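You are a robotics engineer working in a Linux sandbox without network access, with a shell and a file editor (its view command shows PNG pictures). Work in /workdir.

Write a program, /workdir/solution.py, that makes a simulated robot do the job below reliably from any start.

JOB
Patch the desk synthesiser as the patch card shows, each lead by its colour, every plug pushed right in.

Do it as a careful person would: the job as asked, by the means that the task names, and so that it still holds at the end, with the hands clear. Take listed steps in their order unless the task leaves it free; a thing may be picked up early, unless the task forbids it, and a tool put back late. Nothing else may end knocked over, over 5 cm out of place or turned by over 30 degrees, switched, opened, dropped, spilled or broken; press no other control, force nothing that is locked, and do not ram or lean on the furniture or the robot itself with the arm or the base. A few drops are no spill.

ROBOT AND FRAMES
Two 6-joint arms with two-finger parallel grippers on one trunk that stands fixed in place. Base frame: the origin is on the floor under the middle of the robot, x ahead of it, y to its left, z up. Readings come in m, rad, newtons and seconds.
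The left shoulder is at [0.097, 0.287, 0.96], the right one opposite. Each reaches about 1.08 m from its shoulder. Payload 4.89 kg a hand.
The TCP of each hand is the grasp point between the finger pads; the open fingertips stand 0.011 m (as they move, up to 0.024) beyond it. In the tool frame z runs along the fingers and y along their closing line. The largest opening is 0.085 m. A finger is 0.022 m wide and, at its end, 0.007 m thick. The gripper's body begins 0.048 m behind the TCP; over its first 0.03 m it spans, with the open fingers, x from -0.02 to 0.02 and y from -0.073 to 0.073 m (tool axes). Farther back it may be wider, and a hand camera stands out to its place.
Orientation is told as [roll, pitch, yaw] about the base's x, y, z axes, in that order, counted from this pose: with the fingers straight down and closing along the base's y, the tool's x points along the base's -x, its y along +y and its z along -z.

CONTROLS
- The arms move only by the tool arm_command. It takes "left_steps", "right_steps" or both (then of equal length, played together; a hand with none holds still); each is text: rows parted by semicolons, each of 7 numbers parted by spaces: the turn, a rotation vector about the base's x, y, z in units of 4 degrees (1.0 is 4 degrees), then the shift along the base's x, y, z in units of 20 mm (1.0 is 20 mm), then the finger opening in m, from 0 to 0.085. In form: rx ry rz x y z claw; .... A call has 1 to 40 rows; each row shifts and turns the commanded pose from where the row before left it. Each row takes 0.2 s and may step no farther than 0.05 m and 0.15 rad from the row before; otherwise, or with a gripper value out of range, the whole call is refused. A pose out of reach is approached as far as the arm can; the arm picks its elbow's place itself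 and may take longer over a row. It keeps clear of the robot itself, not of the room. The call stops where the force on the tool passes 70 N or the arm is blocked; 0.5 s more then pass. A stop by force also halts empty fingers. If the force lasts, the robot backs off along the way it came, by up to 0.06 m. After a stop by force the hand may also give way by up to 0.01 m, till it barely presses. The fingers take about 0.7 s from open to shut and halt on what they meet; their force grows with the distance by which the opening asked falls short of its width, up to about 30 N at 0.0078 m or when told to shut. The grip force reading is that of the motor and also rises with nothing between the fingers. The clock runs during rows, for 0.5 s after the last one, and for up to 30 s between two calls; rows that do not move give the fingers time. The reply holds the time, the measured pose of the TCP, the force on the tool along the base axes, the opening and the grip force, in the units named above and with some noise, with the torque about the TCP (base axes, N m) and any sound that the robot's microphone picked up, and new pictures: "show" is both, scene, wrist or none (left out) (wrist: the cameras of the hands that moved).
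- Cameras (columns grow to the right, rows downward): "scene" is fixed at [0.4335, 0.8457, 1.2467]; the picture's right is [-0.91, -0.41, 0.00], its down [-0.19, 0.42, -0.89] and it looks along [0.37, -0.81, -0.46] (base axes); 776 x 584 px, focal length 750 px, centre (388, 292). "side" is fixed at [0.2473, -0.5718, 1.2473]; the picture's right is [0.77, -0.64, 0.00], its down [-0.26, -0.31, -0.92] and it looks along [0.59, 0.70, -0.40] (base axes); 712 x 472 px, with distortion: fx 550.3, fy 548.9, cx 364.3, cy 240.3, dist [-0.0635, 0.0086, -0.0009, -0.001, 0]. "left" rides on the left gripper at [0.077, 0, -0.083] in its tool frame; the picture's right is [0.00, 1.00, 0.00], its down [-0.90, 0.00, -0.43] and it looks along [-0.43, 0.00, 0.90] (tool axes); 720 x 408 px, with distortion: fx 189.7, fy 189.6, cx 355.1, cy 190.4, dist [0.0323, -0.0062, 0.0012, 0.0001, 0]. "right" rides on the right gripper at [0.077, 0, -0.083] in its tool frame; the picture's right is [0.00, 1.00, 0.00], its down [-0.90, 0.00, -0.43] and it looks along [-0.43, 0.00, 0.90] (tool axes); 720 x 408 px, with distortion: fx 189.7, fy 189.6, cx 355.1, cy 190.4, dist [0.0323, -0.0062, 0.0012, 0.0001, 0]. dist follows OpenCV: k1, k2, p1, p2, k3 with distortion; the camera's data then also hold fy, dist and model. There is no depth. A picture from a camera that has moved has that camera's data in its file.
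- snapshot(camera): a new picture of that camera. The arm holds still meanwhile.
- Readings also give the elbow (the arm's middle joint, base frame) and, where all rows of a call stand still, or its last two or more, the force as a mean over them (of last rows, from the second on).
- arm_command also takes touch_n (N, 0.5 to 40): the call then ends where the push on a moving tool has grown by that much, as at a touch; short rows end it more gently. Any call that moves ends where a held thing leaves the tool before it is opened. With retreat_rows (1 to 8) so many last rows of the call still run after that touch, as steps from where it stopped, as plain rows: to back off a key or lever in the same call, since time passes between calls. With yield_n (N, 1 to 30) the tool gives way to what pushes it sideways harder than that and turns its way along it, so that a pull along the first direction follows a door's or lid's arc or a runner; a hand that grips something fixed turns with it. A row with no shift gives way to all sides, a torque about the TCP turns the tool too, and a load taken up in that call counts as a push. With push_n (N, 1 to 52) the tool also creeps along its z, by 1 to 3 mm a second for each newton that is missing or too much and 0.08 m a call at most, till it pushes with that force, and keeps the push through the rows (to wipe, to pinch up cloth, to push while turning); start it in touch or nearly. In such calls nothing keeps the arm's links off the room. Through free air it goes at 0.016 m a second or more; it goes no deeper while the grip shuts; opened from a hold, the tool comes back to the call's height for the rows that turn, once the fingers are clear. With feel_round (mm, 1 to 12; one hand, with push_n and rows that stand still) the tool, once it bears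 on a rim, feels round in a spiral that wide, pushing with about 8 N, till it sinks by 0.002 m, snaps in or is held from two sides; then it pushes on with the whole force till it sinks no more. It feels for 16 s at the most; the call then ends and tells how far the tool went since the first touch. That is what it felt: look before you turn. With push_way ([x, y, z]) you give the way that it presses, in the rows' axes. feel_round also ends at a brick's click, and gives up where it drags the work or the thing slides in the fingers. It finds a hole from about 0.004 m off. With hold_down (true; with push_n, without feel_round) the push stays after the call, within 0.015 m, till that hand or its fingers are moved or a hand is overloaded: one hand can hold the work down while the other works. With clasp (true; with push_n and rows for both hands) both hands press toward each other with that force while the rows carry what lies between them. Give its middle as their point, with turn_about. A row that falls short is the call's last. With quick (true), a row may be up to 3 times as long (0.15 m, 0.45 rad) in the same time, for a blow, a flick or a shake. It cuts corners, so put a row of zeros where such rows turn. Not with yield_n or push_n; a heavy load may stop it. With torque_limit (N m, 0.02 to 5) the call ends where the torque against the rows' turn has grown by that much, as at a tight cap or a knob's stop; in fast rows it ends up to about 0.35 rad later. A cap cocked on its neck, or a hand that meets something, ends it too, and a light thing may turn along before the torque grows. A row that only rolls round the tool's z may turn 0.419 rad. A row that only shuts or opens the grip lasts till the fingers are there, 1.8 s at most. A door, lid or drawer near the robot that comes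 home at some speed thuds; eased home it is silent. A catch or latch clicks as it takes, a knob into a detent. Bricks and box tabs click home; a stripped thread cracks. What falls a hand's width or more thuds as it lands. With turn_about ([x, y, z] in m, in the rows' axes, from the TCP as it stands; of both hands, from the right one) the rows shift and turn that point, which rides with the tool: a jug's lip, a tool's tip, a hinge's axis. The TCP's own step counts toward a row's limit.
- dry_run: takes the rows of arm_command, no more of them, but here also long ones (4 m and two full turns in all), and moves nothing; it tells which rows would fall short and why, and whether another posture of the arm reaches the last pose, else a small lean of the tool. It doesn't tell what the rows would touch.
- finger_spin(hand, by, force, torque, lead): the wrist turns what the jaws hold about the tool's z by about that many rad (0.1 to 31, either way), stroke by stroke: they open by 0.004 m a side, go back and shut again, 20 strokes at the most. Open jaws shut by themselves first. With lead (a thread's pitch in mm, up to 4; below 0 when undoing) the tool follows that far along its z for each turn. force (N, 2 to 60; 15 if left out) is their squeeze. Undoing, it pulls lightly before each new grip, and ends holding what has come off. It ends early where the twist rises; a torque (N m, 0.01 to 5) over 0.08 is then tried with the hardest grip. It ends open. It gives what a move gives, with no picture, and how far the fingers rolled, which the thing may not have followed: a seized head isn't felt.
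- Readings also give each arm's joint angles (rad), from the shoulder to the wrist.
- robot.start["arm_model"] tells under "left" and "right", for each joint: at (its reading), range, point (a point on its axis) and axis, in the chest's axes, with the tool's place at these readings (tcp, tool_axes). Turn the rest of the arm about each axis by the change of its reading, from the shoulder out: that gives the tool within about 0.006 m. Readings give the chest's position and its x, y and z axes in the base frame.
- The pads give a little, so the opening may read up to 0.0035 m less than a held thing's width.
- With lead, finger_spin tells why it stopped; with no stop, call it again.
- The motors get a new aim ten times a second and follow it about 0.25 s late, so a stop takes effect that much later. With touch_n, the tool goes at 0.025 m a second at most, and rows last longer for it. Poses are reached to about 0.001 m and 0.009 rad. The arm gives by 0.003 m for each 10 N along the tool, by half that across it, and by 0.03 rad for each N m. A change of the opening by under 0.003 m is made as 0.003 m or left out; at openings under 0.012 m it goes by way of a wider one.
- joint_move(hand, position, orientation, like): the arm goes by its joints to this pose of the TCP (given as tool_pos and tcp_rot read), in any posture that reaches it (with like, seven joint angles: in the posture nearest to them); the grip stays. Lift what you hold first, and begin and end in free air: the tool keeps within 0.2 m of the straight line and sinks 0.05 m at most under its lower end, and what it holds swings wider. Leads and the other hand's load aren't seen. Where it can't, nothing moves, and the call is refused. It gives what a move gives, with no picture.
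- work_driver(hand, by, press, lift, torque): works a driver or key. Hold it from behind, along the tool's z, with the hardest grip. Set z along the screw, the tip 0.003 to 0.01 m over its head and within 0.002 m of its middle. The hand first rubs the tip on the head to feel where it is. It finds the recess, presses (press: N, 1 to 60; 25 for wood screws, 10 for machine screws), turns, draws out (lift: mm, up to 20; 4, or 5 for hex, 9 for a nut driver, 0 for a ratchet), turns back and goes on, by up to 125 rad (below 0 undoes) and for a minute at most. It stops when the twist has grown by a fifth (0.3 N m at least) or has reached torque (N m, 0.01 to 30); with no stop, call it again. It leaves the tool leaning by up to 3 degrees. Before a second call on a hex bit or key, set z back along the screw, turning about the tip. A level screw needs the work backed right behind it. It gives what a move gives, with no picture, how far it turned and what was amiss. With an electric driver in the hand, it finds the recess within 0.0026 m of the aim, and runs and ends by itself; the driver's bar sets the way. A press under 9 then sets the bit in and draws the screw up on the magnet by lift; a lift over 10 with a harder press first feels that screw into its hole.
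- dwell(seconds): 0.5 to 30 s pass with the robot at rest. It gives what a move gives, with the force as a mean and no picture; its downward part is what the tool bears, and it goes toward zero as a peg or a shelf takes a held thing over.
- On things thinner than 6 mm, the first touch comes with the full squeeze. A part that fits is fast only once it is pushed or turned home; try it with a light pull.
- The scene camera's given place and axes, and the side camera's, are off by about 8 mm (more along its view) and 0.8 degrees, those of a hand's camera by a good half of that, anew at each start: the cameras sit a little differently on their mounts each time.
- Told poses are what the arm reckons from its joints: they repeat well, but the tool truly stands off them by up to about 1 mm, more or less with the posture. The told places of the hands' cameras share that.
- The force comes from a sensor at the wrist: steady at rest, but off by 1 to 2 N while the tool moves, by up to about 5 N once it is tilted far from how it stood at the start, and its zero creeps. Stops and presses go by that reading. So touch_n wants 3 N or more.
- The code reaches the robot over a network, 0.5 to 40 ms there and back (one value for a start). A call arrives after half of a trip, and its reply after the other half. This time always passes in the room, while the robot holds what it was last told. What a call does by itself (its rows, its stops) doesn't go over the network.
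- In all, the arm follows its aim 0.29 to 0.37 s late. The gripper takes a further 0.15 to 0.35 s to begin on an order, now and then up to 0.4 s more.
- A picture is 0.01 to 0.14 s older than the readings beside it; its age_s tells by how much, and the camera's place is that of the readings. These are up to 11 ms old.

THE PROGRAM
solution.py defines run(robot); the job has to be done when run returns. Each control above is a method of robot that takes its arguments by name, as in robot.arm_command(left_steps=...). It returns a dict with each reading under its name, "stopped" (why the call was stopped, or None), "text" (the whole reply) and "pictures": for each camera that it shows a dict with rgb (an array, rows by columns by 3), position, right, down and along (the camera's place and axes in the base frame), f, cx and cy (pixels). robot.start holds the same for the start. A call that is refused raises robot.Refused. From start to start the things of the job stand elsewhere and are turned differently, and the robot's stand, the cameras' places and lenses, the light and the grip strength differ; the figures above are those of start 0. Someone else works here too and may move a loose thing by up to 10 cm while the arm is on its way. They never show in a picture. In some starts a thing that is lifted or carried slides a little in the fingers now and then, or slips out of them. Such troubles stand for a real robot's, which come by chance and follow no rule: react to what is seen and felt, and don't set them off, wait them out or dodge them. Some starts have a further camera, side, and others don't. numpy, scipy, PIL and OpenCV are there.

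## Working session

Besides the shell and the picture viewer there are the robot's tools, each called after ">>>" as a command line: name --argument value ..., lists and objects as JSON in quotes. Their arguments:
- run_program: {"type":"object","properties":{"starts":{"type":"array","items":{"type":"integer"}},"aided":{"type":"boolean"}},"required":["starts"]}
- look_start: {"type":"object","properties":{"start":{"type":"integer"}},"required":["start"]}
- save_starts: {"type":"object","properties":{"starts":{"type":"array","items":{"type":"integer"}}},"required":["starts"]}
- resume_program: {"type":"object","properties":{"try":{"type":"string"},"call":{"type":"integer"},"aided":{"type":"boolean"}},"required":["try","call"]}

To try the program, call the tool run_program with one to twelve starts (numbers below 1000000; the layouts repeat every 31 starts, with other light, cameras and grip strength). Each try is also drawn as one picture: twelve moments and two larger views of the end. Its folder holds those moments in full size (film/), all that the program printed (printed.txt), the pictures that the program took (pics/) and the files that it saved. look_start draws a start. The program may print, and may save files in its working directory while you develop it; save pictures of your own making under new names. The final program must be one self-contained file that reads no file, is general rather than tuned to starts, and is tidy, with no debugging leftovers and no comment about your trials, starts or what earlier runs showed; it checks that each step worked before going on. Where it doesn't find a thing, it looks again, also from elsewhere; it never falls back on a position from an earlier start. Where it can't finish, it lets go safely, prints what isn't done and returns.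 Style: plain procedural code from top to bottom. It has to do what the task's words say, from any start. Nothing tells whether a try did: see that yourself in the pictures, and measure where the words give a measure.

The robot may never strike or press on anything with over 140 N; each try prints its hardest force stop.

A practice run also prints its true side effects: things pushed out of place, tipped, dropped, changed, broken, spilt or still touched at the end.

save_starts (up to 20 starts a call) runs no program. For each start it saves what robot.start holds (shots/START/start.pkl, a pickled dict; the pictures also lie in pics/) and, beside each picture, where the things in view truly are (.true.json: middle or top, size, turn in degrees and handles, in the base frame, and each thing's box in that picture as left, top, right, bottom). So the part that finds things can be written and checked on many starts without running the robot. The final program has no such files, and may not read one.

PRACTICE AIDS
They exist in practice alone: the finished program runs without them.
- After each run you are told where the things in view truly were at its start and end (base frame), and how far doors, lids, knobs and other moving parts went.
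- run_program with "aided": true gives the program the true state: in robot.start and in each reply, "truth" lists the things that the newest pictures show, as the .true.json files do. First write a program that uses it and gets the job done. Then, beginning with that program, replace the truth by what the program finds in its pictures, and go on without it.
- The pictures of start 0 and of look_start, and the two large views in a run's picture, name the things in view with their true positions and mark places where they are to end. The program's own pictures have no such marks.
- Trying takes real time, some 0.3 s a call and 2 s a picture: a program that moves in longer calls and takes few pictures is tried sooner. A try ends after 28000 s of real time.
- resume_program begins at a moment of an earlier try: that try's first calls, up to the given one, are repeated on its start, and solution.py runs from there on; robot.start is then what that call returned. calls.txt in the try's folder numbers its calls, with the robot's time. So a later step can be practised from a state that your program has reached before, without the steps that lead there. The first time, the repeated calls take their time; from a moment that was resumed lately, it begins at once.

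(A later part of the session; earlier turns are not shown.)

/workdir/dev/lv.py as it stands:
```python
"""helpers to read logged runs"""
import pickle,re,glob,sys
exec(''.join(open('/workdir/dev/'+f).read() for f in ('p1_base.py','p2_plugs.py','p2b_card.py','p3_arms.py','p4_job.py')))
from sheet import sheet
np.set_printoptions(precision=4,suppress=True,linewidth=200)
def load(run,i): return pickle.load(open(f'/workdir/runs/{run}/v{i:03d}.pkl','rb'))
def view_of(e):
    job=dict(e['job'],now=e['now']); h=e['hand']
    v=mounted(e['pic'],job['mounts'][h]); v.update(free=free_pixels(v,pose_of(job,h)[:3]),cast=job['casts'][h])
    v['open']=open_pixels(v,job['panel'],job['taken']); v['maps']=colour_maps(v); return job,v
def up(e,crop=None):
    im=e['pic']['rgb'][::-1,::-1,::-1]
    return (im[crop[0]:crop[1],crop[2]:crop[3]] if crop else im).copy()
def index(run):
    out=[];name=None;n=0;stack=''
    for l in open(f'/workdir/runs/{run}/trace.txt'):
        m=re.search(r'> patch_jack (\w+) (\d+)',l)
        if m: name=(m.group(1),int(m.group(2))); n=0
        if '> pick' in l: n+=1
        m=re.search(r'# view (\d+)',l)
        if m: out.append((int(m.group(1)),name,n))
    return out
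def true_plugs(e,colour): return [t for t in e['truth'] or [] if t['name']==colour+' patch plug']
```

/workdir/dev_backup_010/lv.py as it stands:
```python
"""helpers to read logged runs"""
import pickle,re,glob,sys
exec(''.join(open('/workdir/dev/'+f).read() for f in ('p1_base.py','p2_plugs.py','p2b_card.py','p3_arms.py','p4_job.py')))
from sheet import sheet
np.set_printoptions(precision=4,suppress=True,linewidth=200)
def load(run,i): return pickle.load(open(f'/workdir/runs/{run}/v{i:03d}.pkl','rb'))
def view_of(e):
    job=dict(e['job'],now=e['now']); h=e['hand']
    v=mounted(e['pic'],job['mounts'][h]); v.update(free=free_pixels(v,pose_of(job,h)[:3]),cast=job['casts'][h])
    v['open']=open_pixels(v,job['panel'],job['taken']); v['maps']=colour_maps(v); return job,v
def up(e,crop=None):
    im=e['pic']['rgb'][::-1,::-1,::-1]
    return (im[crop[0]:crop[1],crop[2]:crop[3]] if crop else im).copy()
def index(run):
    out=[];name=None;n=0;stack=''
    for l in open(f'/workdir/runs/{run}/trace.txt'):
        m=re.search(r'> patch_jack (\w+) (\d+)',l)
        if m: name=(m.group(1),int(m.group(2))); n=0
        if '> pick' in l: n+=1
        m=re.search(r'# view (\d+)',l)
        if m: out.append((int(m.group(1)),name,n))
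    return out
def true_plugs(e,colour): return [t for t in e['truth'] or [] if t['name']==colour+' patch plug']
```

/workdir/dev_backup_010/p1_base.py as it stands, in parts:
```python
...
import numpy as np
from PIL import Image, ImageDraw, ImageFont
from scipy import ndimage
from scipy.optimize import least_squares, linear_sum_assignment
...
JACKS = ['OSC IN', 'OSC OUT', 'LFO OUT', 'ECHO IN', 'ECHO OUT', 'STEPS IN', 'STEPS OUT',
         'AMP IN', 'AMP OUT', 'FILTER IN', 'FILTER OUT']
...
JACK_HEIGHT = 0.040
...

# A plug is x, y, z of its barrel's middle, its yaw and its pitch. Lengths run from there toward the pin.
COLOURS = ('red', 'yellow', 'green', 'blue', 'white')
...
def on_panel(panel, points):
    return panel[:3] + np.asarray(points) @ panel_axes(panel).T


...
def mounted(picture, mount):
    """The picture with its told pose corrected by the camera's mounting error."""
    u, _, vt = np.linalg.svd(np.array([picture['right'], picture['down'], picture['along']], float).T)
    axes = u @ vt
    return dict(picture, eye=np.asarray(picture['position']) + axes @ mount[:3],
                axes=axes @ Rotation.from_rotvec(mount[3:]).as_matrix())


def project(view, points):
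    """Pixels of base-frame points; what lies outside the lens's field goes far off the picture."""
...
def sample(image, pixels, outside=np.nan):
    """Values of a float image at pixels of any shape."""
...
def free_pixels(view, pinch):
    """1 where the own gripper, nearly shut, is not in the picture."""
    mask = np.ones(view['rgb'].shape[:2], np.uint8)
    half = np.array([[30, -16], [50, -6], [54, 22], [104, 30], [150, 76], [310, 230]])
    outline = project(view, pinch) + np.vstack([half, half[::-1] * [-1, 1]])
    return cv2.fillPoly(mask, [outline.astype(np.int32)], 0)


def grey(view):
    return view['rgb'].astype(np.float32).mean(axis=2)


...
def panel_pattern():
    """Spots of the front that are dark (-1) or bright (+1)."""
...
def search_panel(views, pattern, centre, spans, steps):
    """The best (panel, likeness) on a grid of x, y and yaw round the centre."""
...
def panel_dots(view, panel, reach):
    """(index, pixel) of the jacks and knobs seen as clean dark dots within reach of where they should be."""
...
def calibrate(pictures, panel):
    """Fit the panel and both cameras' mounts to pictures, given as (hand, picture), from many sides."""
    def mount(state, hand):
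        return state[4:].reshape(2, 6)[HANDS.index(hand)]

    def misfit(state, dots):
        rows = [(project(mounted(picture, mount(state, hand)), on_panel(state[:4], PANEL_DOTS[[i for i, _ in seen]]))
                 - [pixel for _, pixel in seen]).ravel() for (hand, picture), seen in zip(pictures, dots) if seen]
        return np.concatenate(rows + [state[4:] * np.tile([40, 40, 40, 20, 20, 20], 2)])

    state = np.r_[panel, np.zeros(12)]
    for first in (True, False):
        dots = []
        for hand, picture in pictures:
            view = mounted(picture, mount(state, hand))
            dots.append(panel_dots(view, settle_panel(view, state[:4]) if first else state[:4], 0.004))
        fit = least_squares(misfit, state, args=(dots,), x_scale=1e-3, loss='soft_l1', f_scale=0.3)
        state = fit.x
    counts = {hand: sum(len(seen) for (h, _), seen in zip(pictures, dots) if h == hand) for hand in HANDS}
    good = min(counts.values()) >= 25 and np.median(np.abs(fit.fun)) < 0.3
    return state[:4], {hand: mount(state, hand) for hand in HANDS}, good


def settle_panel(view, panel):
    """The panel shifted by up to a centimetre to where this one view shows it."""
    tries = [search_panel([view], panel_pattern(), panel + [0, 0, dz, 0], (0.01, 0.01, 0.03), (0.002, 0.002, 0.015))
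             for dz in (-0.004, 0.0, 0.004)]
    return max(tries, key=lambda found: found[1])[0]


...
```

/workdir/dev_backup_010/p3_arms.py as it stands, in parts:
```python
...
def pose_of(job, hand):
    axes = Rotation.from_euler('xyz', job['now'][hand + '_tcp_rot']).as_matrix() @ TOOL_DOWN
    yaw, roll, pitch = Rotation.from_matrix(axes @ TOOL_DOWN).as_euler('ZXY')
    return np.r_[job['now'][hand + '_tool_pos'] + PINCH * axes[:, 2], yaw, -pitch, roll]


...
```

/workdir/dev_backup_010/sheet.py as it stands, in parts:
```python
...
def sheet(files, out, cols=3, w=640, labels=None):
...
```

```bash
cd /workdir/dev && python3 - <<'E'
s=open('p1_base.py').read()
old=s[s.index("    state = np.r_[panel, np.zeros(12)]\n    for first in (True, False):"):s.index("        fit = least_squares(misfit, state, args=(dots,)")]
new='''    views = [mounted(picture, np.zeros(6)) for _, picture in pictures]
    panel, _ = search_panel(views, panel_pattern(), panel, (0.032, 0.032, 0.12), (0.004, 0.004, 0.02))
    state = np.r_[panel, np.zeros(12)]
    for first in (True, False):
        views = [mounted(picture, mount(state, hand)) for hand, picture in pictures]
        dots = [panel_dots(view, settle_panel(view, panel), 0.009) if first else panel_dots(view, state[:4], 0.004)
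                for view in views]
'''
s=s.replace(old,new)
open('p1_base.py','w').write(s)
E
cat > t8.py <<'E'
from lv import *
ims=[];lab=[]
for s in (32,36,39,43,47,54):
    run=f'011_start{s}'; n=len(glob.glob(f'/workdir/runs/{run}/v*.pkl'))
    i=n-4
    ims.append(up(load(run,i),(90,330,200,520))); lab.append(s)
sheet(ims,'../view/a.png',cols=2,w=960,labels=lab)
E
python3 t8.py; ls /workdir/shots | head -40; cat /workdir/shots/0/*scene*.true.json 2>/dev/null | head -c 1500; ls /workdir/shots/0 /workdir/shots/0/pics
```

```text
0
1
10
11
12
13
14
15
16
17
18
19
2
20
21
22
23
24
25
26
27
28
29
3
30
4
5
6
7
8
9
/workdir/shots/0:
pics
start.pkl

/workdir/shots/0/pics:
000_left.json
000_left.png
000_left.true.json
000_right.json
000_right.png
000_right.true.json
000_scene.json
000_scene.png
000_scene.true.json
000_side.json
000_side.png
000_side.true.json
```

View /workdir/view/a.png

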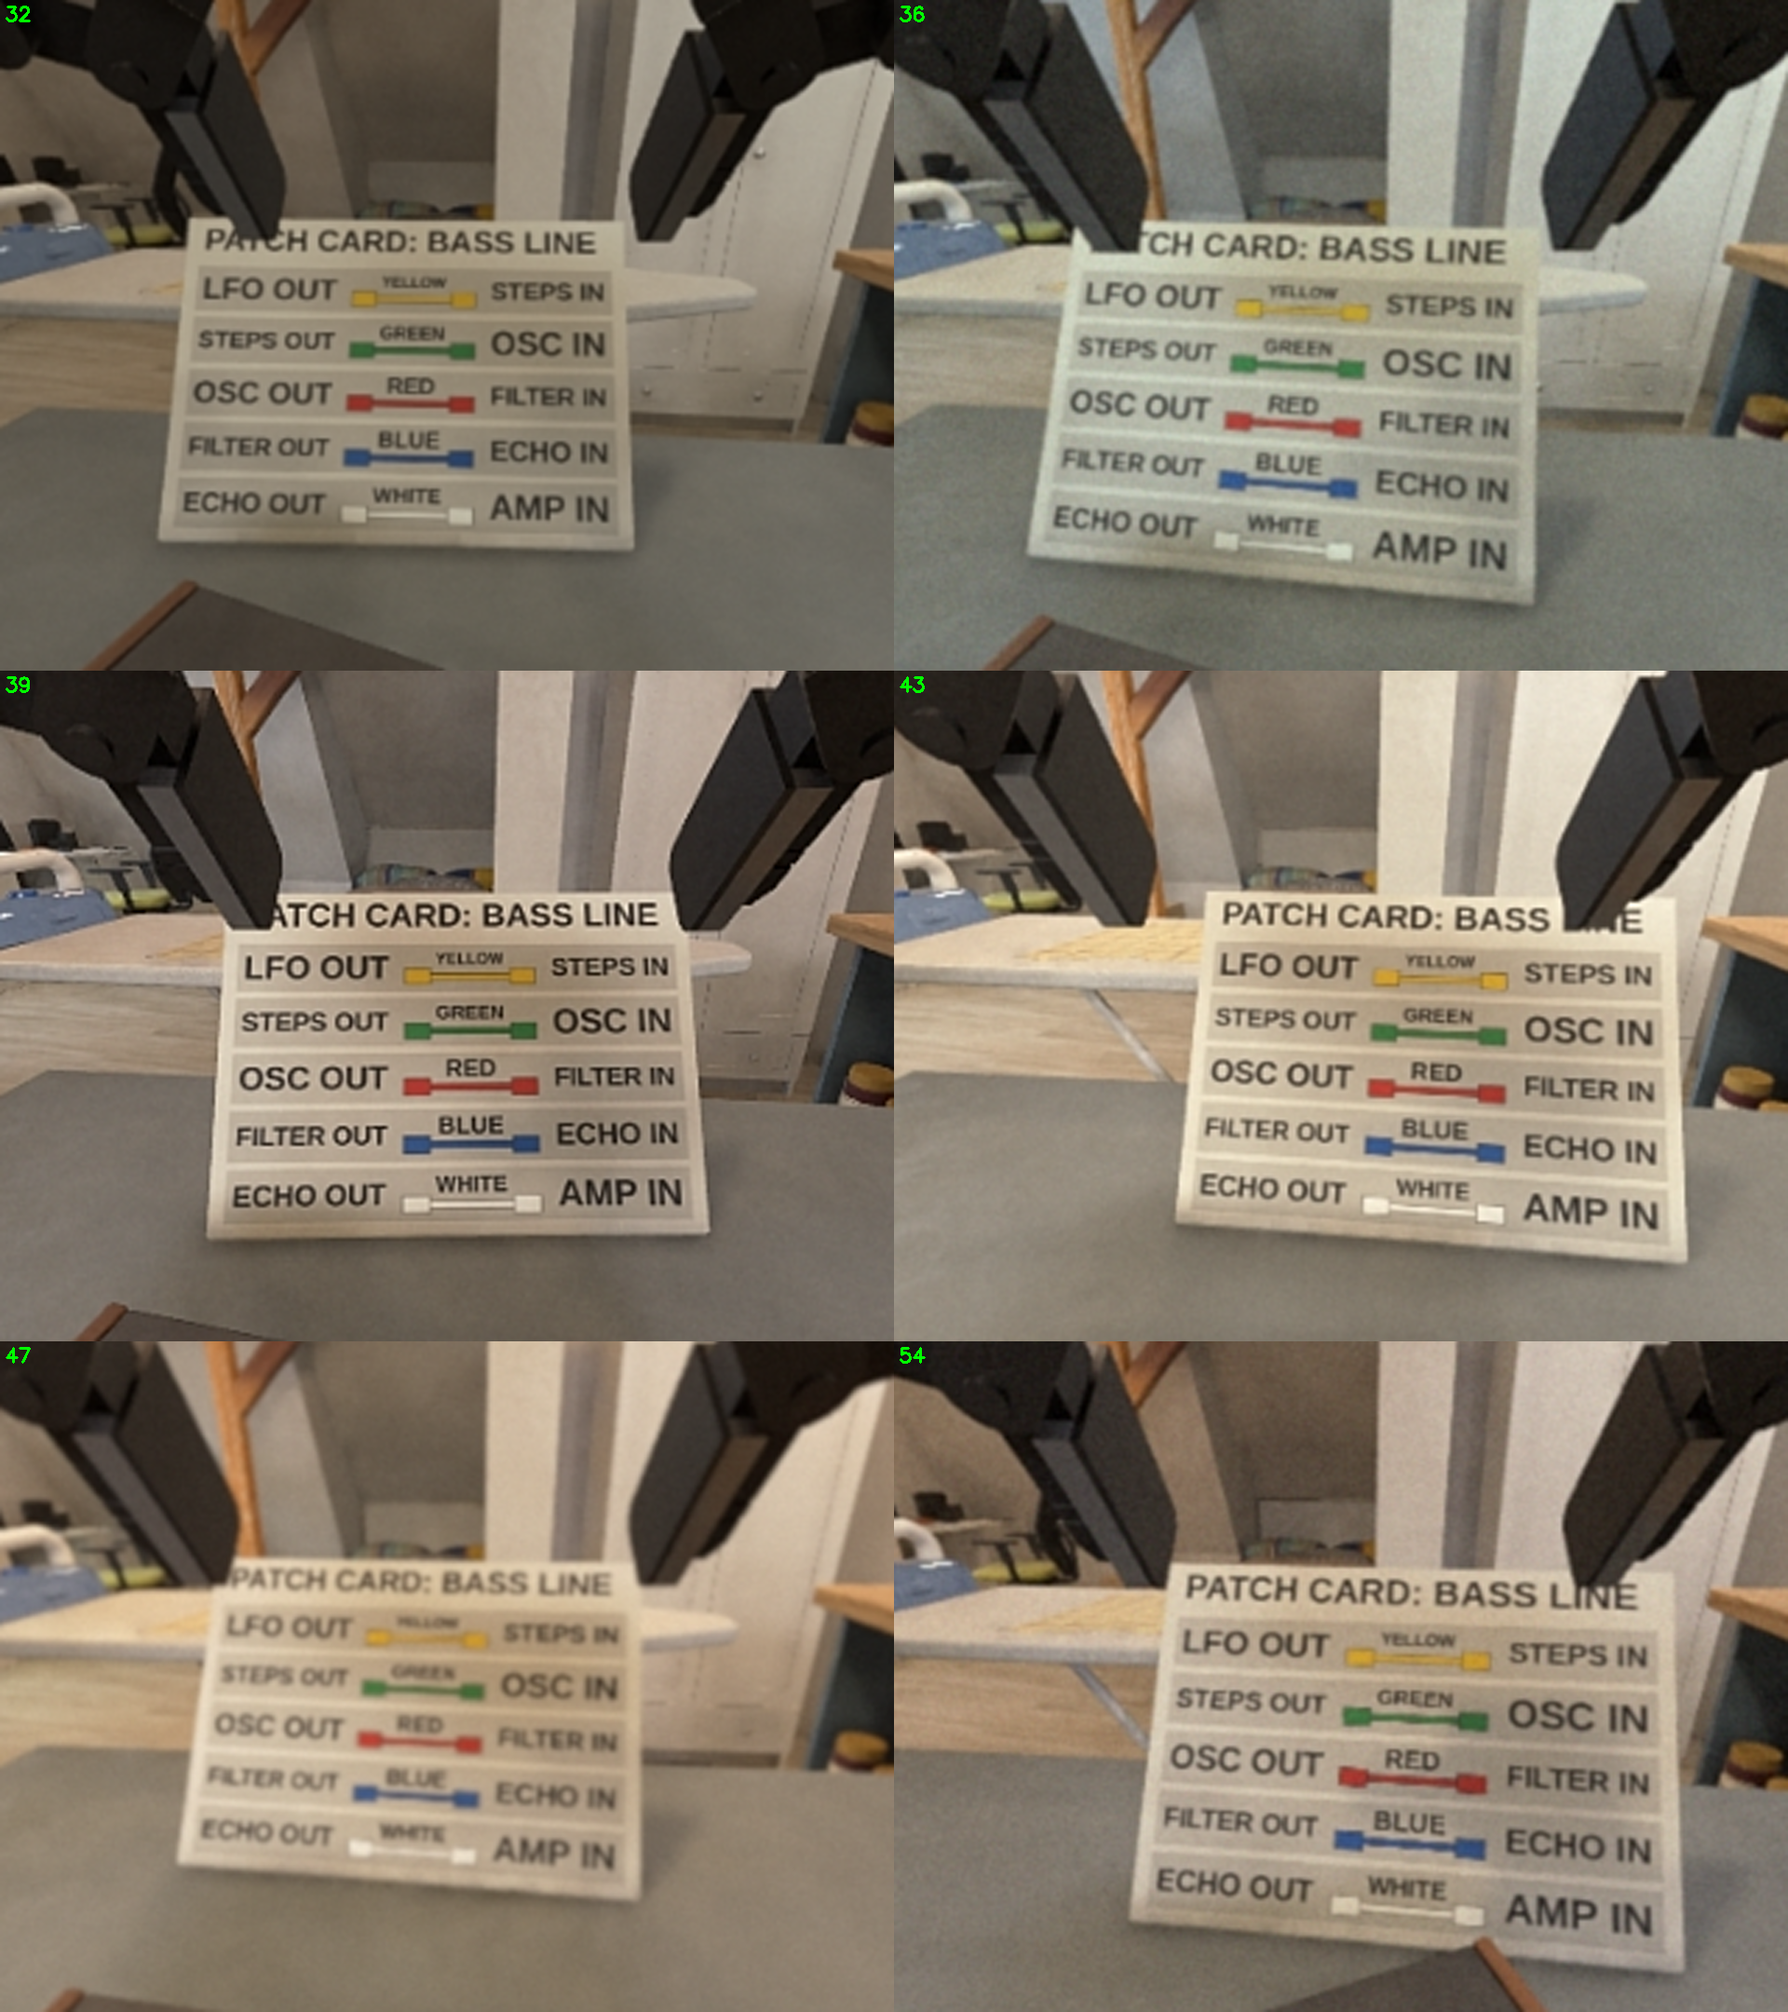

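```bash
cd /workdir && python3 - <<'E'
import json,glob,collections
c=collections.Counter()
ex={}
for f in glob.glob('shots/*/pics/*.true.json'):
    d=json.load(open(f))
    for t in (d if isinstance(d,list) else d.get('things',[])):
        c[t['name']]+=1; ex.setdefault(t['name'],[]).append((f.split('/')[1],t))
print(c)
for n in c:
    if 'plug' not in n: print(n,ex[n][0])
E
python3 -c "
from PIL import ImageFont, features, __version__
print(__version__, features.check('freetype2'))
f=ImageFont.load_default(40); print(f, getattr(f,'getname',lambda:0)())
import cv2; print(cv2.__version__)"; fc-list 2>/dev/null | head
```

```text
Counter({'yellow patch plug': 248, 'green patch plug': 248, 'red patch plug': 248, 'blue patch plug': 248, 'white patch plug': 248, 'yellow patch lead': 124, 'green patch lead': 124, 'red patch lead': 124, 'blue patch lead': 124, 'white patch lead': 124, 'left lead tray': 52, 'right lead tray': 48, 'white player clock key': 8, 'empty can': 4})
yellow patch lead ('3', {'name': 'yellow patch lead', 'centre': [0.731, 0.318, 0.747], 'corners': [[0.838, 0.304, 0.75], [0.838, 0.335, 0.75], [0.634, 0.326, 0.747], [0.637, 0.302, 0.747]], 'top_z': 0.751, 'box': [217, 361, 366, 416]})
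green patch lead ('3', {'name': 'green patch lead', 'centre': [0.755, -0.319, 0.747], 'corners': [[0.863, -0.309, 0.75], [0.655, -0.303, 0.747], [0.657, -0.326, 0.747], [0.861, -0.34, 0.75]], 'top_z': 0.751, 'box': [412, 252, 503, 273]})
red patch lead ('3', {'name': 'red patch lead', 'centre': [0.73, 0.38, 0.747], 'corners': [[0.837, 0.366, 0.75], [0.837, 0.397, 0.75], [0.636, 0.39, 0.747], [0.633, 0.368, 0.747]], 'top_z': 0.751, 'box': [181, 380, 337, 443]})
blue patch lead ('3', {'name': 'blue patch lead', 'centre': [0.732, 0.256, 0.747], 'corners': [[0.84, 0.242, 0.75], [0.839, 0.273, 0.75], [0.636, 0.27, 0.747], [0.635, 0.243, 0.747]], 'top_z': 0.751, 'box': [249, 344, 391, 393]})
white patch lead ('3', {'name': 'white patch lead', 'centre': [0.758, -0.235, 0.747], 'corners': [[0.866, -0.225, 0.75], [0.659, -0.219, 0.747], [0.661, -0.242, 0.747], [0.865, -0.256, 0.75]], 'top_z': 0.751, 'box': [394, 261, 490, 284]})
left lead tray ('3', {'name': 'left lead tray', 'centre': [0.757, 0.318, 0.745], 'size': [0.19, 0.31, 0.011], 'yaw': -89.0, 'tilt': 0, 'foot_top_z': [0.74, 0.751], 'box': [129, 331, 418, 466]})
right lead tray ('23', {'name': 'right lead tray', 'centre': [0.772, -0.292, 0.745], 'size': [0.19, 0.31, 0.011], 'yaw': -79.0, 'tilt': 0, 'foot_top_z': [0.74, 0.751], 'box': [361, 216, 497, 271]})
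empty can ('8', {'name': 'empty can', 'centre': [0.41, -0.71, 0.957], 'size': [0.066, 0.064, 0.115], 'yaw': 180.0, 'tilt': 0, 'foot_top_z': [0.9, 1.015], 'box': [703, 159, 724, 204]})
white player clock key ('29', {'name': 'white player clock key', 'centre': [0.445, 0.66, 0.786], 'handles': [[0.445, 0.66, 0.792]], 'moves': 'slides', 'axis': [0.0, 0.0, -1.0], 'now': -0.0, 'shut_open': [0.0, 0.003], 'box': [309, 425, 343, 449]})
12.3.0 True
<PIL.ImageFont.FreeTypeFont object at 0x7feacd99d7f0> ('Aileron', 'Regular')
4.12.0
```

```bash
cd /workdir/dev && cat > c1.py <<'E'
from lv import *
# calibrate each probe run, cache card views
out={}
for s in (32,36,39,43,47,54):
  run=f'011_start{s}'; n=len(glob.glob(f'/workdir/runs/{run}/v*.pkl'))
  es=[load(run,i) for i in range(10)]
  pics=[]
  for e in es[2:10]:
    job=dict(e['job'],now=e['now']); p=e['pic']; p['free']=free_pixels(mounted(p,np.zeros(6)),pose_of(job,e['hand'])[:3]); pics.append((e['hand'],p))
  panel,mounts,good=calibrate(pics,es[2]['job']['panel'])
  casts=es[2]['job']['casts']
  views=[]
  for i in range(n-4,n):
    e=load(run,i); v=mounted(e['pic'],mounts[e['hand']]); v['cast']=casts[e['hand']]; v['hand']=e['hand']; views.append(v)
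  out[s]=(panel,views)
  P={}
  for colour in ('red','green','blue'):
    obs=[]
    for v in views:
        rgb=cv2.GaussianBlur(v['rgb'].astype(np.float32),(0,0),0.6)/v['cast']+3
        r,g,b=np.moveaxis(rgb/rgb.sum(2,keepdims=True),2,0)
        m={'red':(r>0.5)&(g<0.26),'green':g>0.42,'blue':b>0.42}[colour]
        # near expected place
        c=project(v,np.array([1.13,0,0.81]))
        yy,xx=np.mgrid[:408,:720]; m&=(abs(xx-c[0])<90)&(abs(yy-c[1])<50)
        l,k=ndimage.label(cv2.dilate(m.astype(np.uint8),np.ones((3,9)))); sz=ndimage.sum(m,l,range(1,k+1)); j=np.argmax(sz)+1
        y,x=np.nonzero(m&(l==j)); obs.append((x.mean(),y.mean()))
    f=least_squares(lambda p:np.concatenate([project(v,p)-o for v,o in zip(views,obs)]),[1.13,0,0.81],loss='soft_l1')
    P[colour]=f.x; print(s,good,colour,f.x,np.abs(f.fun).max().round(1),[v['eye'].round(2) for v in views][0])
  print('   panel',panel)
pickle.dump(out,open('cardviews.pkl','wb'))
E
python3 c1.py
```

```text
32 True red [1.4753 0.0463 0.7295] 13.3 [ 0.8  -0.06  1.07]Traceback (most recent call last):
  File "/workdir/dev/c1.py", line 26, in <module>
    l,k=ndimage.label(cv2.dilate(m.astype(np.uint8),np.ones((3,9)))); sz=ndimage.sum(m,l,range(1,k+1)); j=np.argmax(sz)+1
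                                                                                                          ~~~~~~~~~^^^^
    return _wrapfunc(a, 'argmax', axis=axis, out=out, **kwds)
    return bound(*args, **kwds)
ValueError: attempt to get argmax of an empty sequence
```

```bash
cd /workdir/dev && sed -i 's|c=project(v,np.array(\[1.13,0,0.81\]))|c=(360,170)|; s|(abs(yy-c\[1\])<50)|(abs(yy-c[1])<70)|' c1.py && python3 c1.py
```

```text
32 True red [1.4753 0.0463 0.7295] 13.3 [ 0.8  -0.06  1.07]
32 True green [1.5172 0.049  0.7942] 13.0 [ 0.8  -0.06  1.07]
32 True blue [1.4345 0.0434 0.6657] 13.3 [ 0.8  -0.06  1.07]
   panel [ 0.8396 -0.0164  0.7801 -0.2624]
36 True red [1.4141 0.1511 0.7265] 14.1 [0.79 0.04 1.07]
36 True green [1.4542 0.1506 0.7917] 13.6 [0.79 0.04 1.07]
36 True blue [1.2635 0.1164 0.7371] 6.8 [0.79 0.04 1.07]
   panel [ 0.8155  0.0851  0.7805 -0.2223]
39 True red [1.2828 0.0111 0.8284] 26.5 [ 0.84 -0.06  1.07]
39 True green [ 1.5326 -0.0335  0.787 ] 12.6 [ 0.84 -0.06  1.07]
39 True blue [ 1.4165 -0.0374  0.6777] 4.8 [ 0.84 -0.06  1.07]
   panel [ 0.8576 -0.0194  0.7801 -0.1239]
43 True red [ 1.4505 -0.1183  0.7195] 14.7 [ 0.79 -0.04  1.07]
43 True green [ 1.4936 -0.12    0.7855] 14.3 [ 0.79 -0.04  1.07]
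43 True blue [ 1.4108 -0.118   0.6525] 14.9 [ 0.79 -0.04  1.07]
   panel [ 0.8094 -0.0029  0.7799  0.0785]
47 True red [1.4767 0.0772 0.7265] 12.3 [ 0.78 -0.01  1.07]
47 True green [1.5128 0.0761 0.7941] 12.1 [ 0.78 -0.01  1.07]
47 True blue [1.4357 0.0787 0.6605] 12.5 [ 0.78 -0.01  1.07]
   panel [ 0.8009  0.0301  0.78   -0.08  ]
54 True red [ 1.4138 -0.0874  0.7218] 15.5 [ 0.82 -0.05  1.07]
54 True green [ 1.4402 -0.0878  0.798 ] 27.1 [ 0.82 -0.05  1.07]
54 True blue [ 1.3725 -0.0865  0.6564] 16.0 [ 0.82 -0.05  1.07]
   panel [ 0.841  -0.0088  0.7807  0.4496]
```

```bash
cd /workdir/dev && cat > c2.py <<'E'
from lv import *
D=pickle.load(open('cardviews.pkl','rb'))
panel,views=D[39]
ims=[]
for v in views:
    print(v['eye'],v['axes'][:,2],v.get('age_s'))
    ims.append(v['rgb'][::-1,::-1,::-1].copy())
sheet(ims,'../view/a.png',cols=2,w=720)
E
python3 c2.py
```

```text
[ 0.8353 -0.0584  1.0747] [ 0.9238  0.0861 -0.373 ] 0.04
[ 0.7772 -0.1537  1.091 ] [ 0.917   0.2874 -0.2766] 0.033
[0.8364 0.0185 1.0719] [ 0.9277 -0.0831 -0.364 ] 0.019
[0.7782 0.1138 1.0903] [ 0.9228 -0.2822 -0.2623] 0.035
```

View /workdir/view/a.png

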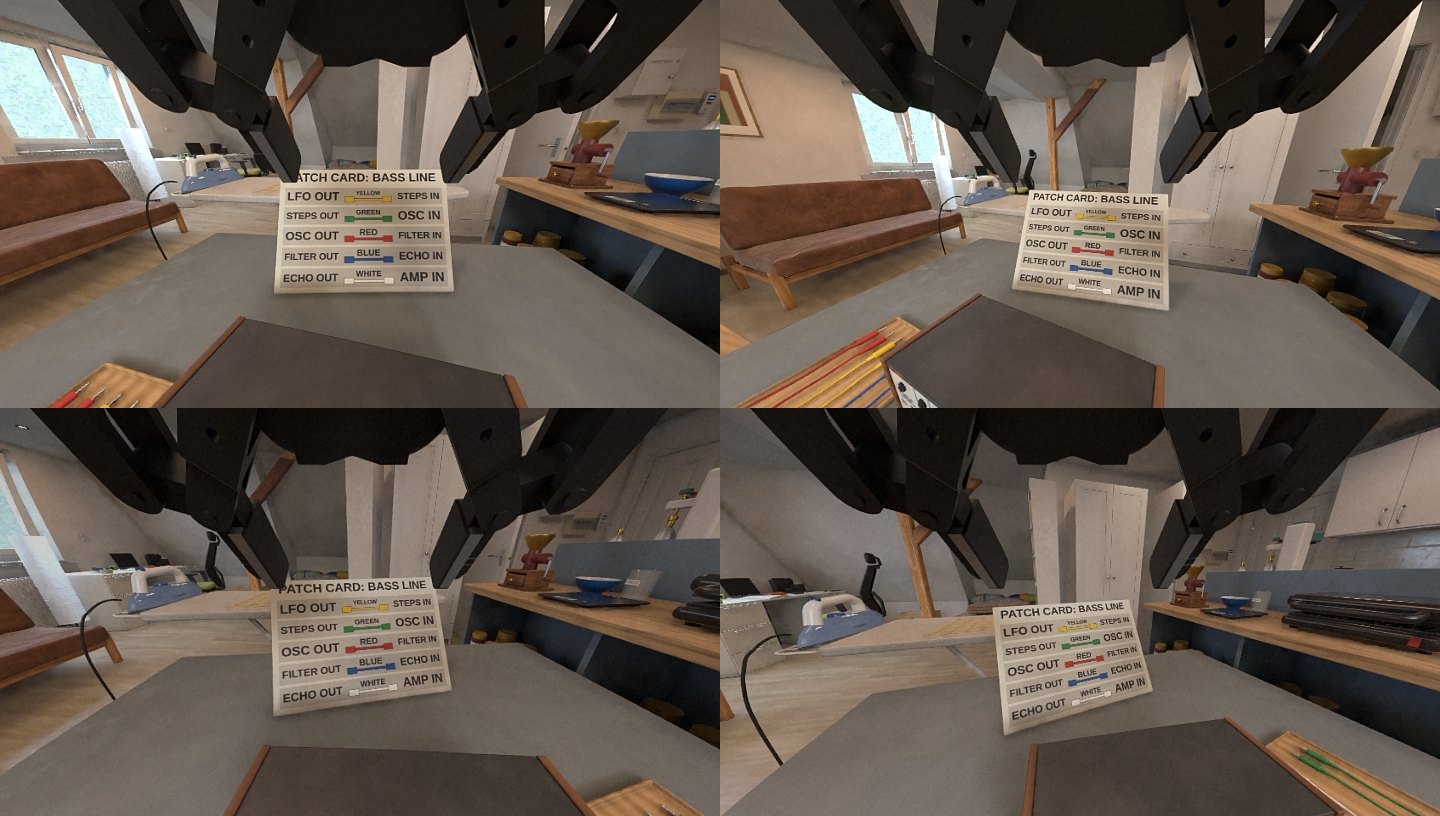

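```bash
cd /workdir/dev && cat > c2.py <<'E'
from lv import *
D=pickle.load(open('cardviews.pkl','rb'))
panel,views=D[39]
flip=[(368,218),(1094-720,234),(367,627-408),(1081-720,644-408)]
obs=[np.array([719-x,407-y]) for x,y in flip]
for x0 in ([1.2,0,0.9],[1.13,0,0.81]):
  f=least_squares(lambda p:np.concatenate([project(v,p)-o for v,o in zip(views,obs)]),x0)
  print(f.x,f.fun.round(1))
for v in views: print(v['position'],v['right'],v['down'],v['along'],v['f'],v['cx'],v['cy'],v['dist'])
E
python3 c2.py
```

```text
[ 1.2732 -0.0285  0.8932] [-0.2 -0.5  0.1  0.4  0.  -0.2  0.2  0.4]
[ 1.2732 -0.0285  0.8932] [-0.2 -0.5  0.1  0.4  0.  -0.2  0.2  0.4]
[ 0.8311 -0.063   1.0738] [-0.0901  0.9959 -0.0007] [0.3668 0.0339 0.9297] [ 0.9259  0.0835 -0.3684] 189.7 355.1 190.4 [ 0.0323 -0.0062  0.0012  0.0001  0.    ]
[ 0.7742 -0.1591  1.0897] [-0.2967  0.9549 -0.0015] [0.2591 0.0821 0.9623] [ 0.9192  0.2851 -0.2718] 189.7 355.1 190.4 [ 0.0323 -0.0062  0.0012  0.0001  0.    ]
[0.8319 0.0226 1.0733] [ 0.0885  0.9961 -0.0026] [ 0.3688 -0.0304  0.929 ] [ 0.9253 -0.0831 -0.3701] 189.7 355.1 190.4 [ 0.0323 -0.0062  0.0012  0.0001  0.    ]
[0.7746 0.1188 1.0912] [ 0.2916  0.9565 -0.0042] [ 0.2581 -0.0745  0.9632] [ 0.9211 -0.2819 -0.2686] 189.7 355.1 190.4 [ 0.0323 -0.0062  0.0012  0.0001  0.    ]
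```

```bash
cd /workdir/dev && cat > c2.py <<'E'
from lv import *
D=pickle.load(open('cardviews.pkl','rb'))
panel,views=D[39]
C=[[(281,170),(442,169),(274,293),(454,291)],[(1027,190),(1168,194),(1013,289),(1169,310)],[(272,588),(432,577),(274,716),(452,691)],[(993,607),(1129,599),(1004,735),(1153,692)]]
off=[(0,0),(720,0),(0,408),(720,408)]
obs=[np.array([[719-(x-o[0]),407-(y-o[1])] for x,y in c]) for c,o in zip(C,off)]
def pts(p,uv):
    x,y,z,yaw,tilt=p[:5]
    uv=np.asarray(uv)
    return on_panel(np.array([x,y,z,yaw]),np.stack([uv[...,0],uv[...,1]*np.sin(tilt),uv[...,1]*np.cos(tilt)],-1))
def corners(p): w,h=p[5:]; return pts(p,[[-w/2,h],[w/2,h],[-w/2,0],[w/2,0]])
f=least_squares(lambda p:np.concatenate([(project(v,corners(p))-o).ravel() for v,o in zip(views,obs)]),[1.2,0,.74,0,.3,.4,.3])
print(f.x,np.abs(f.fun).max())
u,w=np.meshgrid(np.arange(-0.25,0.25,0.0005),np.arange(0.35,-0.03,-0.0005))
im=np.mean([sample(v['rgb'].astype(np.float32),project(v,pts(f.x,np.stack([u,w],-1))),0) for v in views[:1]],0)
im=im[...,::-1].astype(np.uint8).copy()
for k in range(-5,6): cv2.line(im,(500+k*100,0),(500+k*100,15),(0,0,255)); 
for k in range(8): cv2.line(im,(0,700-k*100),(15,700-k*100),(0,0,255)); 
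cv2.imwrite('../view/a.png',im)
E
python3 c2.py
```

```text
[ 1.1799 -0.0279  0.7453  0.111   0.5331  0.416   0.2972] 5.896129666522626
```

View /workdir/view/a.png

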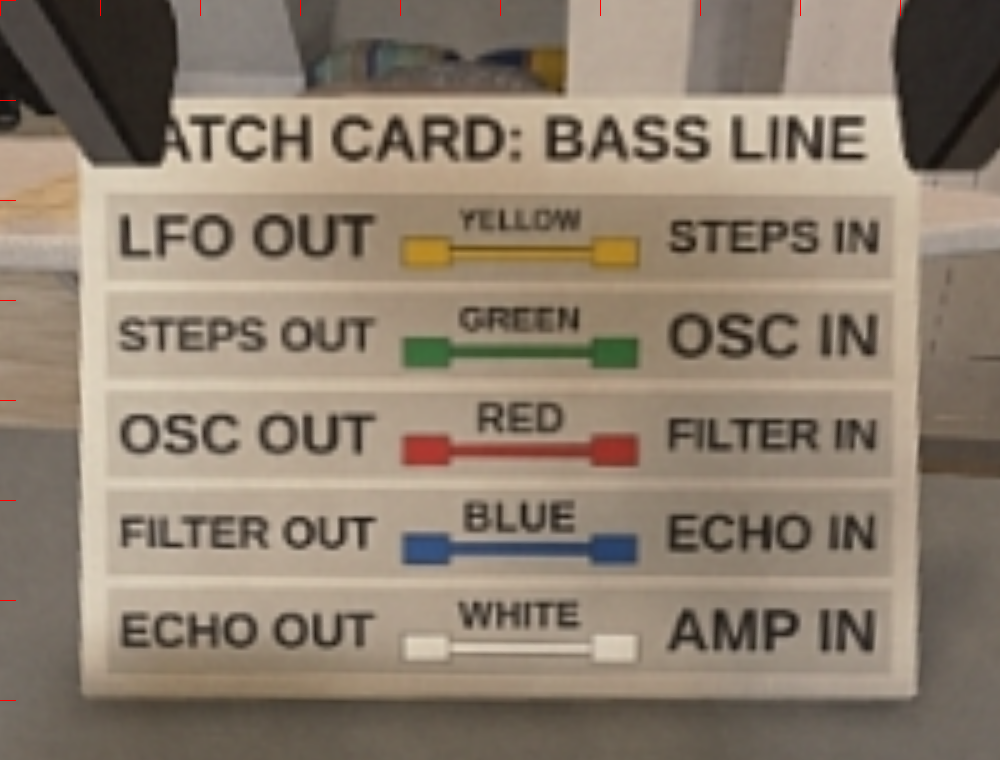

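```bash
cd /workdir/dev && cat > p2b_card.py <<'E'


# ---------------------------------------------------------------- the patch card

def card_points(across, up):
    """Points on the card, which leans back, from the middle of its lower edge."""
    across, up = np.meshgrid(across, up)
    return np.stack([across, up * np.sin(CARD_LEAN), up * np.cos(CARD_LEAN)], -1)


def card_pattern():
    """Spots of the card and of the table before it, with the shades that any text would leave there."""
    across, up = np.arange(-0.2035, 0.21, 0.011), CARD_ROWS[-1] + np.arange(-4, 19) * CARD_PITCH / 4
    in_field = np.any([(across > left) & (across < right) for left, right in CARD_FIELDS.values()], axis=0)
    in_row = np.abs(up[:, None] - CARD_ROWS).min(axis=1) < 0.005
    shade = 1.0 - 2.0 * (in_row[:, None] & in_field) - 1.5 * (up[:, None] < 0)
    return card_points(across, up).reshape(-1, 3), shade.ravel()


def lettering(name, width):
    """The name as ink on a strip of this many millimetres' width, at a pixel to the millimetre."""
    ink = cv2.putText(np.zeros((100, 500), np.uint8), name, (10, 70), cv2.FONT_HERSHEY_SIMPLEX, 2, 255, 8)
    left, top, wide, high = cv2.boundingRect(ink)
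    ink = cv2.resize(ink[top:top + high, left:left + wide].astype(np.float32), (width, round(width * high / wide)),
                     interpolation=cv2.INTER_AREA)
    return cv2.GaussianBlur(np.pad(ink, 2), (0, 0), 1.5)


def match_up(likeness, margin):
    """The column that goes with each row, each used once; None unless it is that row's clear best."""
    rows, columns = linear_sum_assignment(-likeness)
    runner_up = np.sort(likeness, axis=1)[:, -2]
    return list(columns) if np.all(likeness[rows, columns] > runner_up + margin) else None


def read_names(view, card, kind):
    """The jacks that the card names in its column of OUTs or of INs, from the top down, or None."""
    left, right = CARD_FIELDS[kind]
    jacks = [jack for jack, name in enumerate(JACKS) if name.endswith(kind)]
    likeness = np.zeros((len(CARD_ROWS), len(jacks)))
    for row, height in enumerate(CARD_ROWS):
        strip = card_points(np.arange(left - 0.008, right + 0.008, 0.001), height - np.arange(-0.02, 0.02, 0.001))
        ink = -sample(grey(view), project(view, on_panel(card, strip)), 0.0)
        for column, jack in enumerate(jacks):
            likeness[row, column] = max(
                cv2.matchTemplate(ink, lettering(JACKS[jack], round(1000 * (right - left)) + more),
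                                  cv2.TM_CCOEFF_NORMED).max() for more in (-2, 0, 2))
    columns = match_up(likeness, 0.04)
    return [jacks[column] for column in columns] if columns and likeness.max(axis=1).min() > 0.5 else None


def read_colours(view, card):
    """The colours of the leads drawn on the card, from the top down, or None."""
    def colour_at(across, up):
        spots = project(view, on_panel(card, card_points(across, up)))
        return np.median(sample(view['rgb'].astype(np.float32), spots, 1.0), axis=(0, 1))

    blocks = np.add.outer(CARD_PLUGS, [-0.005, 0.0, 0.005]).ravel()
    tints = np.array([colour_at(blocks, height - [0.006, 0.009]) / colour_at(blocks, height + [0.013, 0.016])
                      for height in CARD_ROWS])
    columns = match_up(-cdist(tints, [CARD_TINTS[colour] for colour in COLOURS]), 0.1)
    return [COLOURS[column] for column in columns] if columns else None


def card_in_view(view, table):
    """The patch as a list of (colour, jack, jack), or None where this view does not show it clearly."""
    points, wanted = card_pattern()
    card, _ = search_panel([view], (points[::3], wanted[::3]), np.array([1.17, 0.0, table + 0.004, 0.0]),
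                           (0.2, 0.27, 0.6), (0.008, 0.015, 0.1))
    for step in (0.004, 0.001):
        card, _ = search_panel([view], (points, wanted), card, np.array([4, 5, 36]) * step, np.array([1, 1, 6]) * step)
    columns = [read_colours(view, card), read_names(view, card, 'OUT'), read_names(view, card, 'IN')]
    return list(zip(*columns)) if all(columns) else None
E
python3 - <<'E'
s=open('/workdir/dev/p1_base.py').read()
s=s.replace("from PIL import Image, ImageDraw, ImageFont\n","")
s=s.replace('''# A plug is x, y, z''','''# The patch card, measured along its face from the middle of its lower edge.
CARD_LEAN = 0.53
CARD_PITCH = 0.0494
CARD_ROWS = 0.2315 - CARD_PITCH * np.arange(5)
CARD_FIELDS = {'OUT': (-0.190, -0.0625), 'IN': (0.084, 0.189)}
CARD_PLUGS = (-0.037, 0.057)
CARD_TINTS = {'red': (0.95, 0.3, 0.3), 'yellow': (1.1, 0.9, 0.3), 'green': (0.3, 0.7, 0.4), 'blue': (0.25, 0.45, 0.9),
              'white': (1.15, 1.15, 1.15)}

# A plug is x, y, z''')
open('/workdir/dev/p1_base.py','w').write(s)
E
cat > c3.py <<'E'
from lv import *
import time
D=pickle.load(open('cardviews.pkl','rb'))
_m=match_up; M=[]
def match_up(l,m):
    r,c=linear_sum_assignment(-l); s=np.sort(l,1)
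    M.append('%.2f/%.2f'%(l[r,c].min(),(l[r,c]-s[:,-2]).min())); return _m(l,m)
_s=search_panel; C=[]
def search_panel(*a):
    o=_s(*a); C.append(o); return o
ims=[]
for s,(panel,views) in D.items():
    for v in views:
        M.clear(); t=time.time()
        p=card_in_view(v,panel[2]-JACK_HEIGHT)
        print(s,C[-1][0],'%.2f'%C[-1][1],M,p==[('yellow',2,5),('green',6,0),('red',1,9),('blue',10,3),('white',4,7)] or p,'%.1fs'%(time.time()-t))
        im=sample(v['rgb'].astype(np.float32),project(v,on_panel(C[-1][0],card_points(np.arange(-.22,.22,.001),np.arange(.3,-.02,-.001)))),0)[...,::-1].astype(np.uint8).copy()
        for h in CARD_ROWS:
            for l,r in CARD_FIELDS.values(): cv2.rectangle(im,(int((l+.22)*1000),int((.3-h-.014)*1000)),(int((r+.22)*1000),int((.3-h+.014)*1000)),(0,0,255))
        ims.append(im)
sheet(ims,'../view/a.png',cols=4,w=440)
E
python3 c3.py
```

```text
Traceback (most recent call last):
  File "/workdir/dev/c3.py", line 16, in <module>
    print(s,C[-1][0],'%.2f'%C[-1][1],M,p==[('yellow',2,5),('green',6,0),('red',1,9),('blue',10,3),('white',4,7)] or p,'%.1fs'%(time.time()-t))
            ~^^^^
IndexError: list index out of range
```

View /workdir/view/a.png

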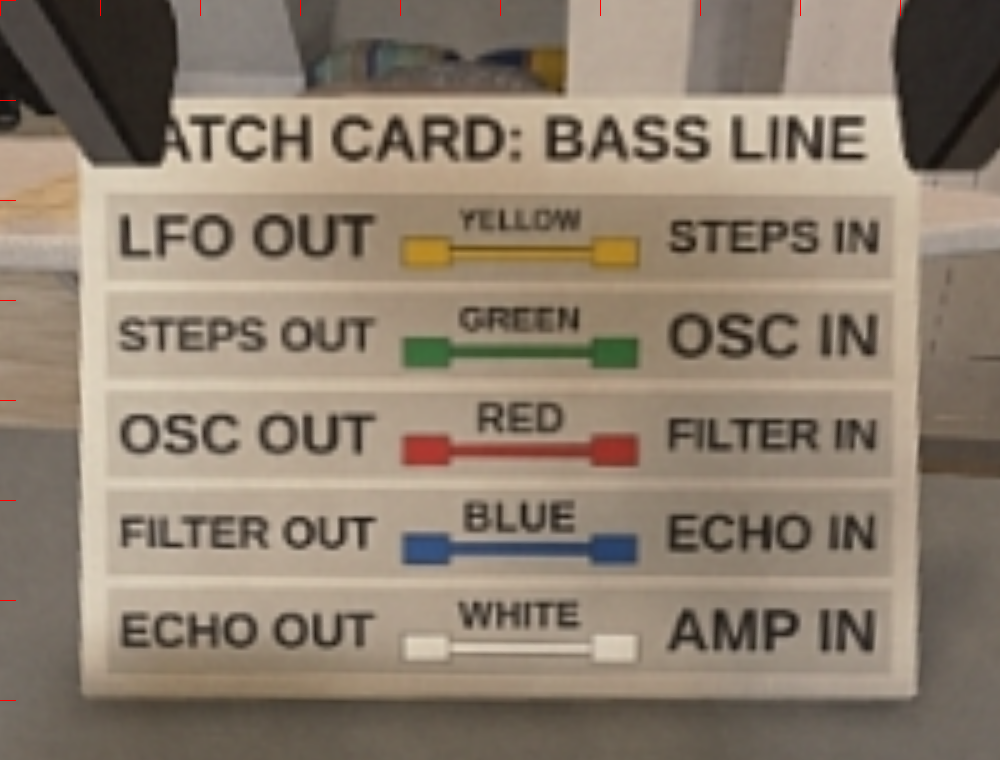

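```bash
cd /workdir/dev && sed -i 's/^from lv import \*/exec(open("lv.py").read())/' c3.py && python3 c3.py
```

```text
32 [1.17   0.033  0.7441 0.076 ] 0.63 ['-0.20/0.41', '0.68/0.07', '0.66/0.17'] True 0.7s
32 [1.171  0.035  0.7441 0.07  ] 0.65 ['-0.23/0.39', '0.67/0.13', '0.69/0.17'] True 0.7s
32 [1.172  0.035  0.7441 0.058 ] 0.63 ['-0.17/0.40', '0.72/0.11', '0.69/0.19'] True 0.6s
32 [1.171  0.035  0.7441 0.058 ] 0.64 ['-0.20/0.39', '0.68/0.10', '0.67/0.18'] True 0.6s
36 [ 1.121   0.143   0.7445 -0.036 ] 0.62 ['-0.17/0.39', '0.66/0.11', '0.67/0.17'] True 0.6s
36 [ 1.121   0.143   0.7445 -0.036 ] 0.64 ['-0.19/0.38', '0.67/0.11', '0.68/0.18'] True 0.6s
36 [ 1.125   0.145   0.7445 -0.042 ] 0.63 ['-0.18/0.41', '0.71/0.08', '0.63/0.15'] True 0.6s
36 [ 1.125   0.144   0.7445 -0.046 ] 0.64 ['-0.16/0.39', '0.69/0.08', '0.65/0.17'] True 0.6s
39 [ 1.182  -0.027   0.7441  0.112 ] 0.58 ['-0.29/0.40', '0.66/0.09', '0.62/0.15'] True 0.6s
39 [ 1.18   -0.027   0.7441  0.124 ] 0.61 ['-0.22/0.39', '0.67/0.07', '0.62/0.20'] True 0.7s
39 [ 1.181  -0.027   0.7441  0.112 ] 0.64 ['-0.28/0.44', '0.67/0.04', '0.62/0.19'] True 0.7s
39 [ 1.181  -0.027   0.7441  0.112 ] 0.65 ['-0.24/0.41', '0.69/0.05', '0.63/0.22'] True 0.7s
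43 [ 1.137  -0.065   0.7439 -0.006 ] 0.57 ['-0.24/0.43', '0.66/0.09', '0.65/0.17'] True 0.7s
43 [ 1.137  -0.066   0.7439 -0.    ] 0.61 ['-0.20/0.39', '0.67/0.10', '0.64/0.16'] True 0.7s
43 [ 1.138  -0.066   0.7439 -0.006 ] 0.64 ['-0.17/0.40', '0.72/0.06', '0.69/0.17'] True 0.7s
43 [ 1.136  -0.066   0.7439 -0.006 ] 0.65 ['-0.19/0.35', '0.69/0.09', '0.67/0.17'] True 0.7s
47 [ 1.155  0.073  0.744 -0.03 ] 0.57 ['-0.28/0.35', '0.63/0.12', '0.67/0.15'] True 0.7s
47 [ 1.155  0.073  0.744 -0.03 ] 0.62 ['-0.21/0.29', '0.57/0.05', '0.64/0.16'] True 0.7s
47 [ 1.155  0.073  0.744 -0.036] 0.64 ['-0.28/0.39', '0.69/0.06', '0.66/0.18'] True 0.6s
47 [ 1.155  0.074  0.744 -0.036] 0.65 ['-0.25/0.39', '0.72/0.07', '0.69/0.19'] True 0.7s
54 [ 1.124  -0.047   0.7447 -0.006 ] 0.59 ['-0.19/0.42', '0.65/0.07', '0.66/0.17'] True 0.8s
54 [ 1.126  -0.046   0.7447 -0.018 ] 0.61 ['-0.18/0.41', '0.70/0.12', '0.67/0.18'] True 0.7s
54 [ 1.126  -0.046   0.7447 -0.024 ] 0.60 ['-0.14/0.44', '0.70/0.09', '0.67/0.18'] True 0.7s
54 [ 1.125  -0.047   0.7447 -0.018 ] 0.63 ['-0.19/0.40', '0.71/0.07', '0.69/0.20'] True 0.7s
```

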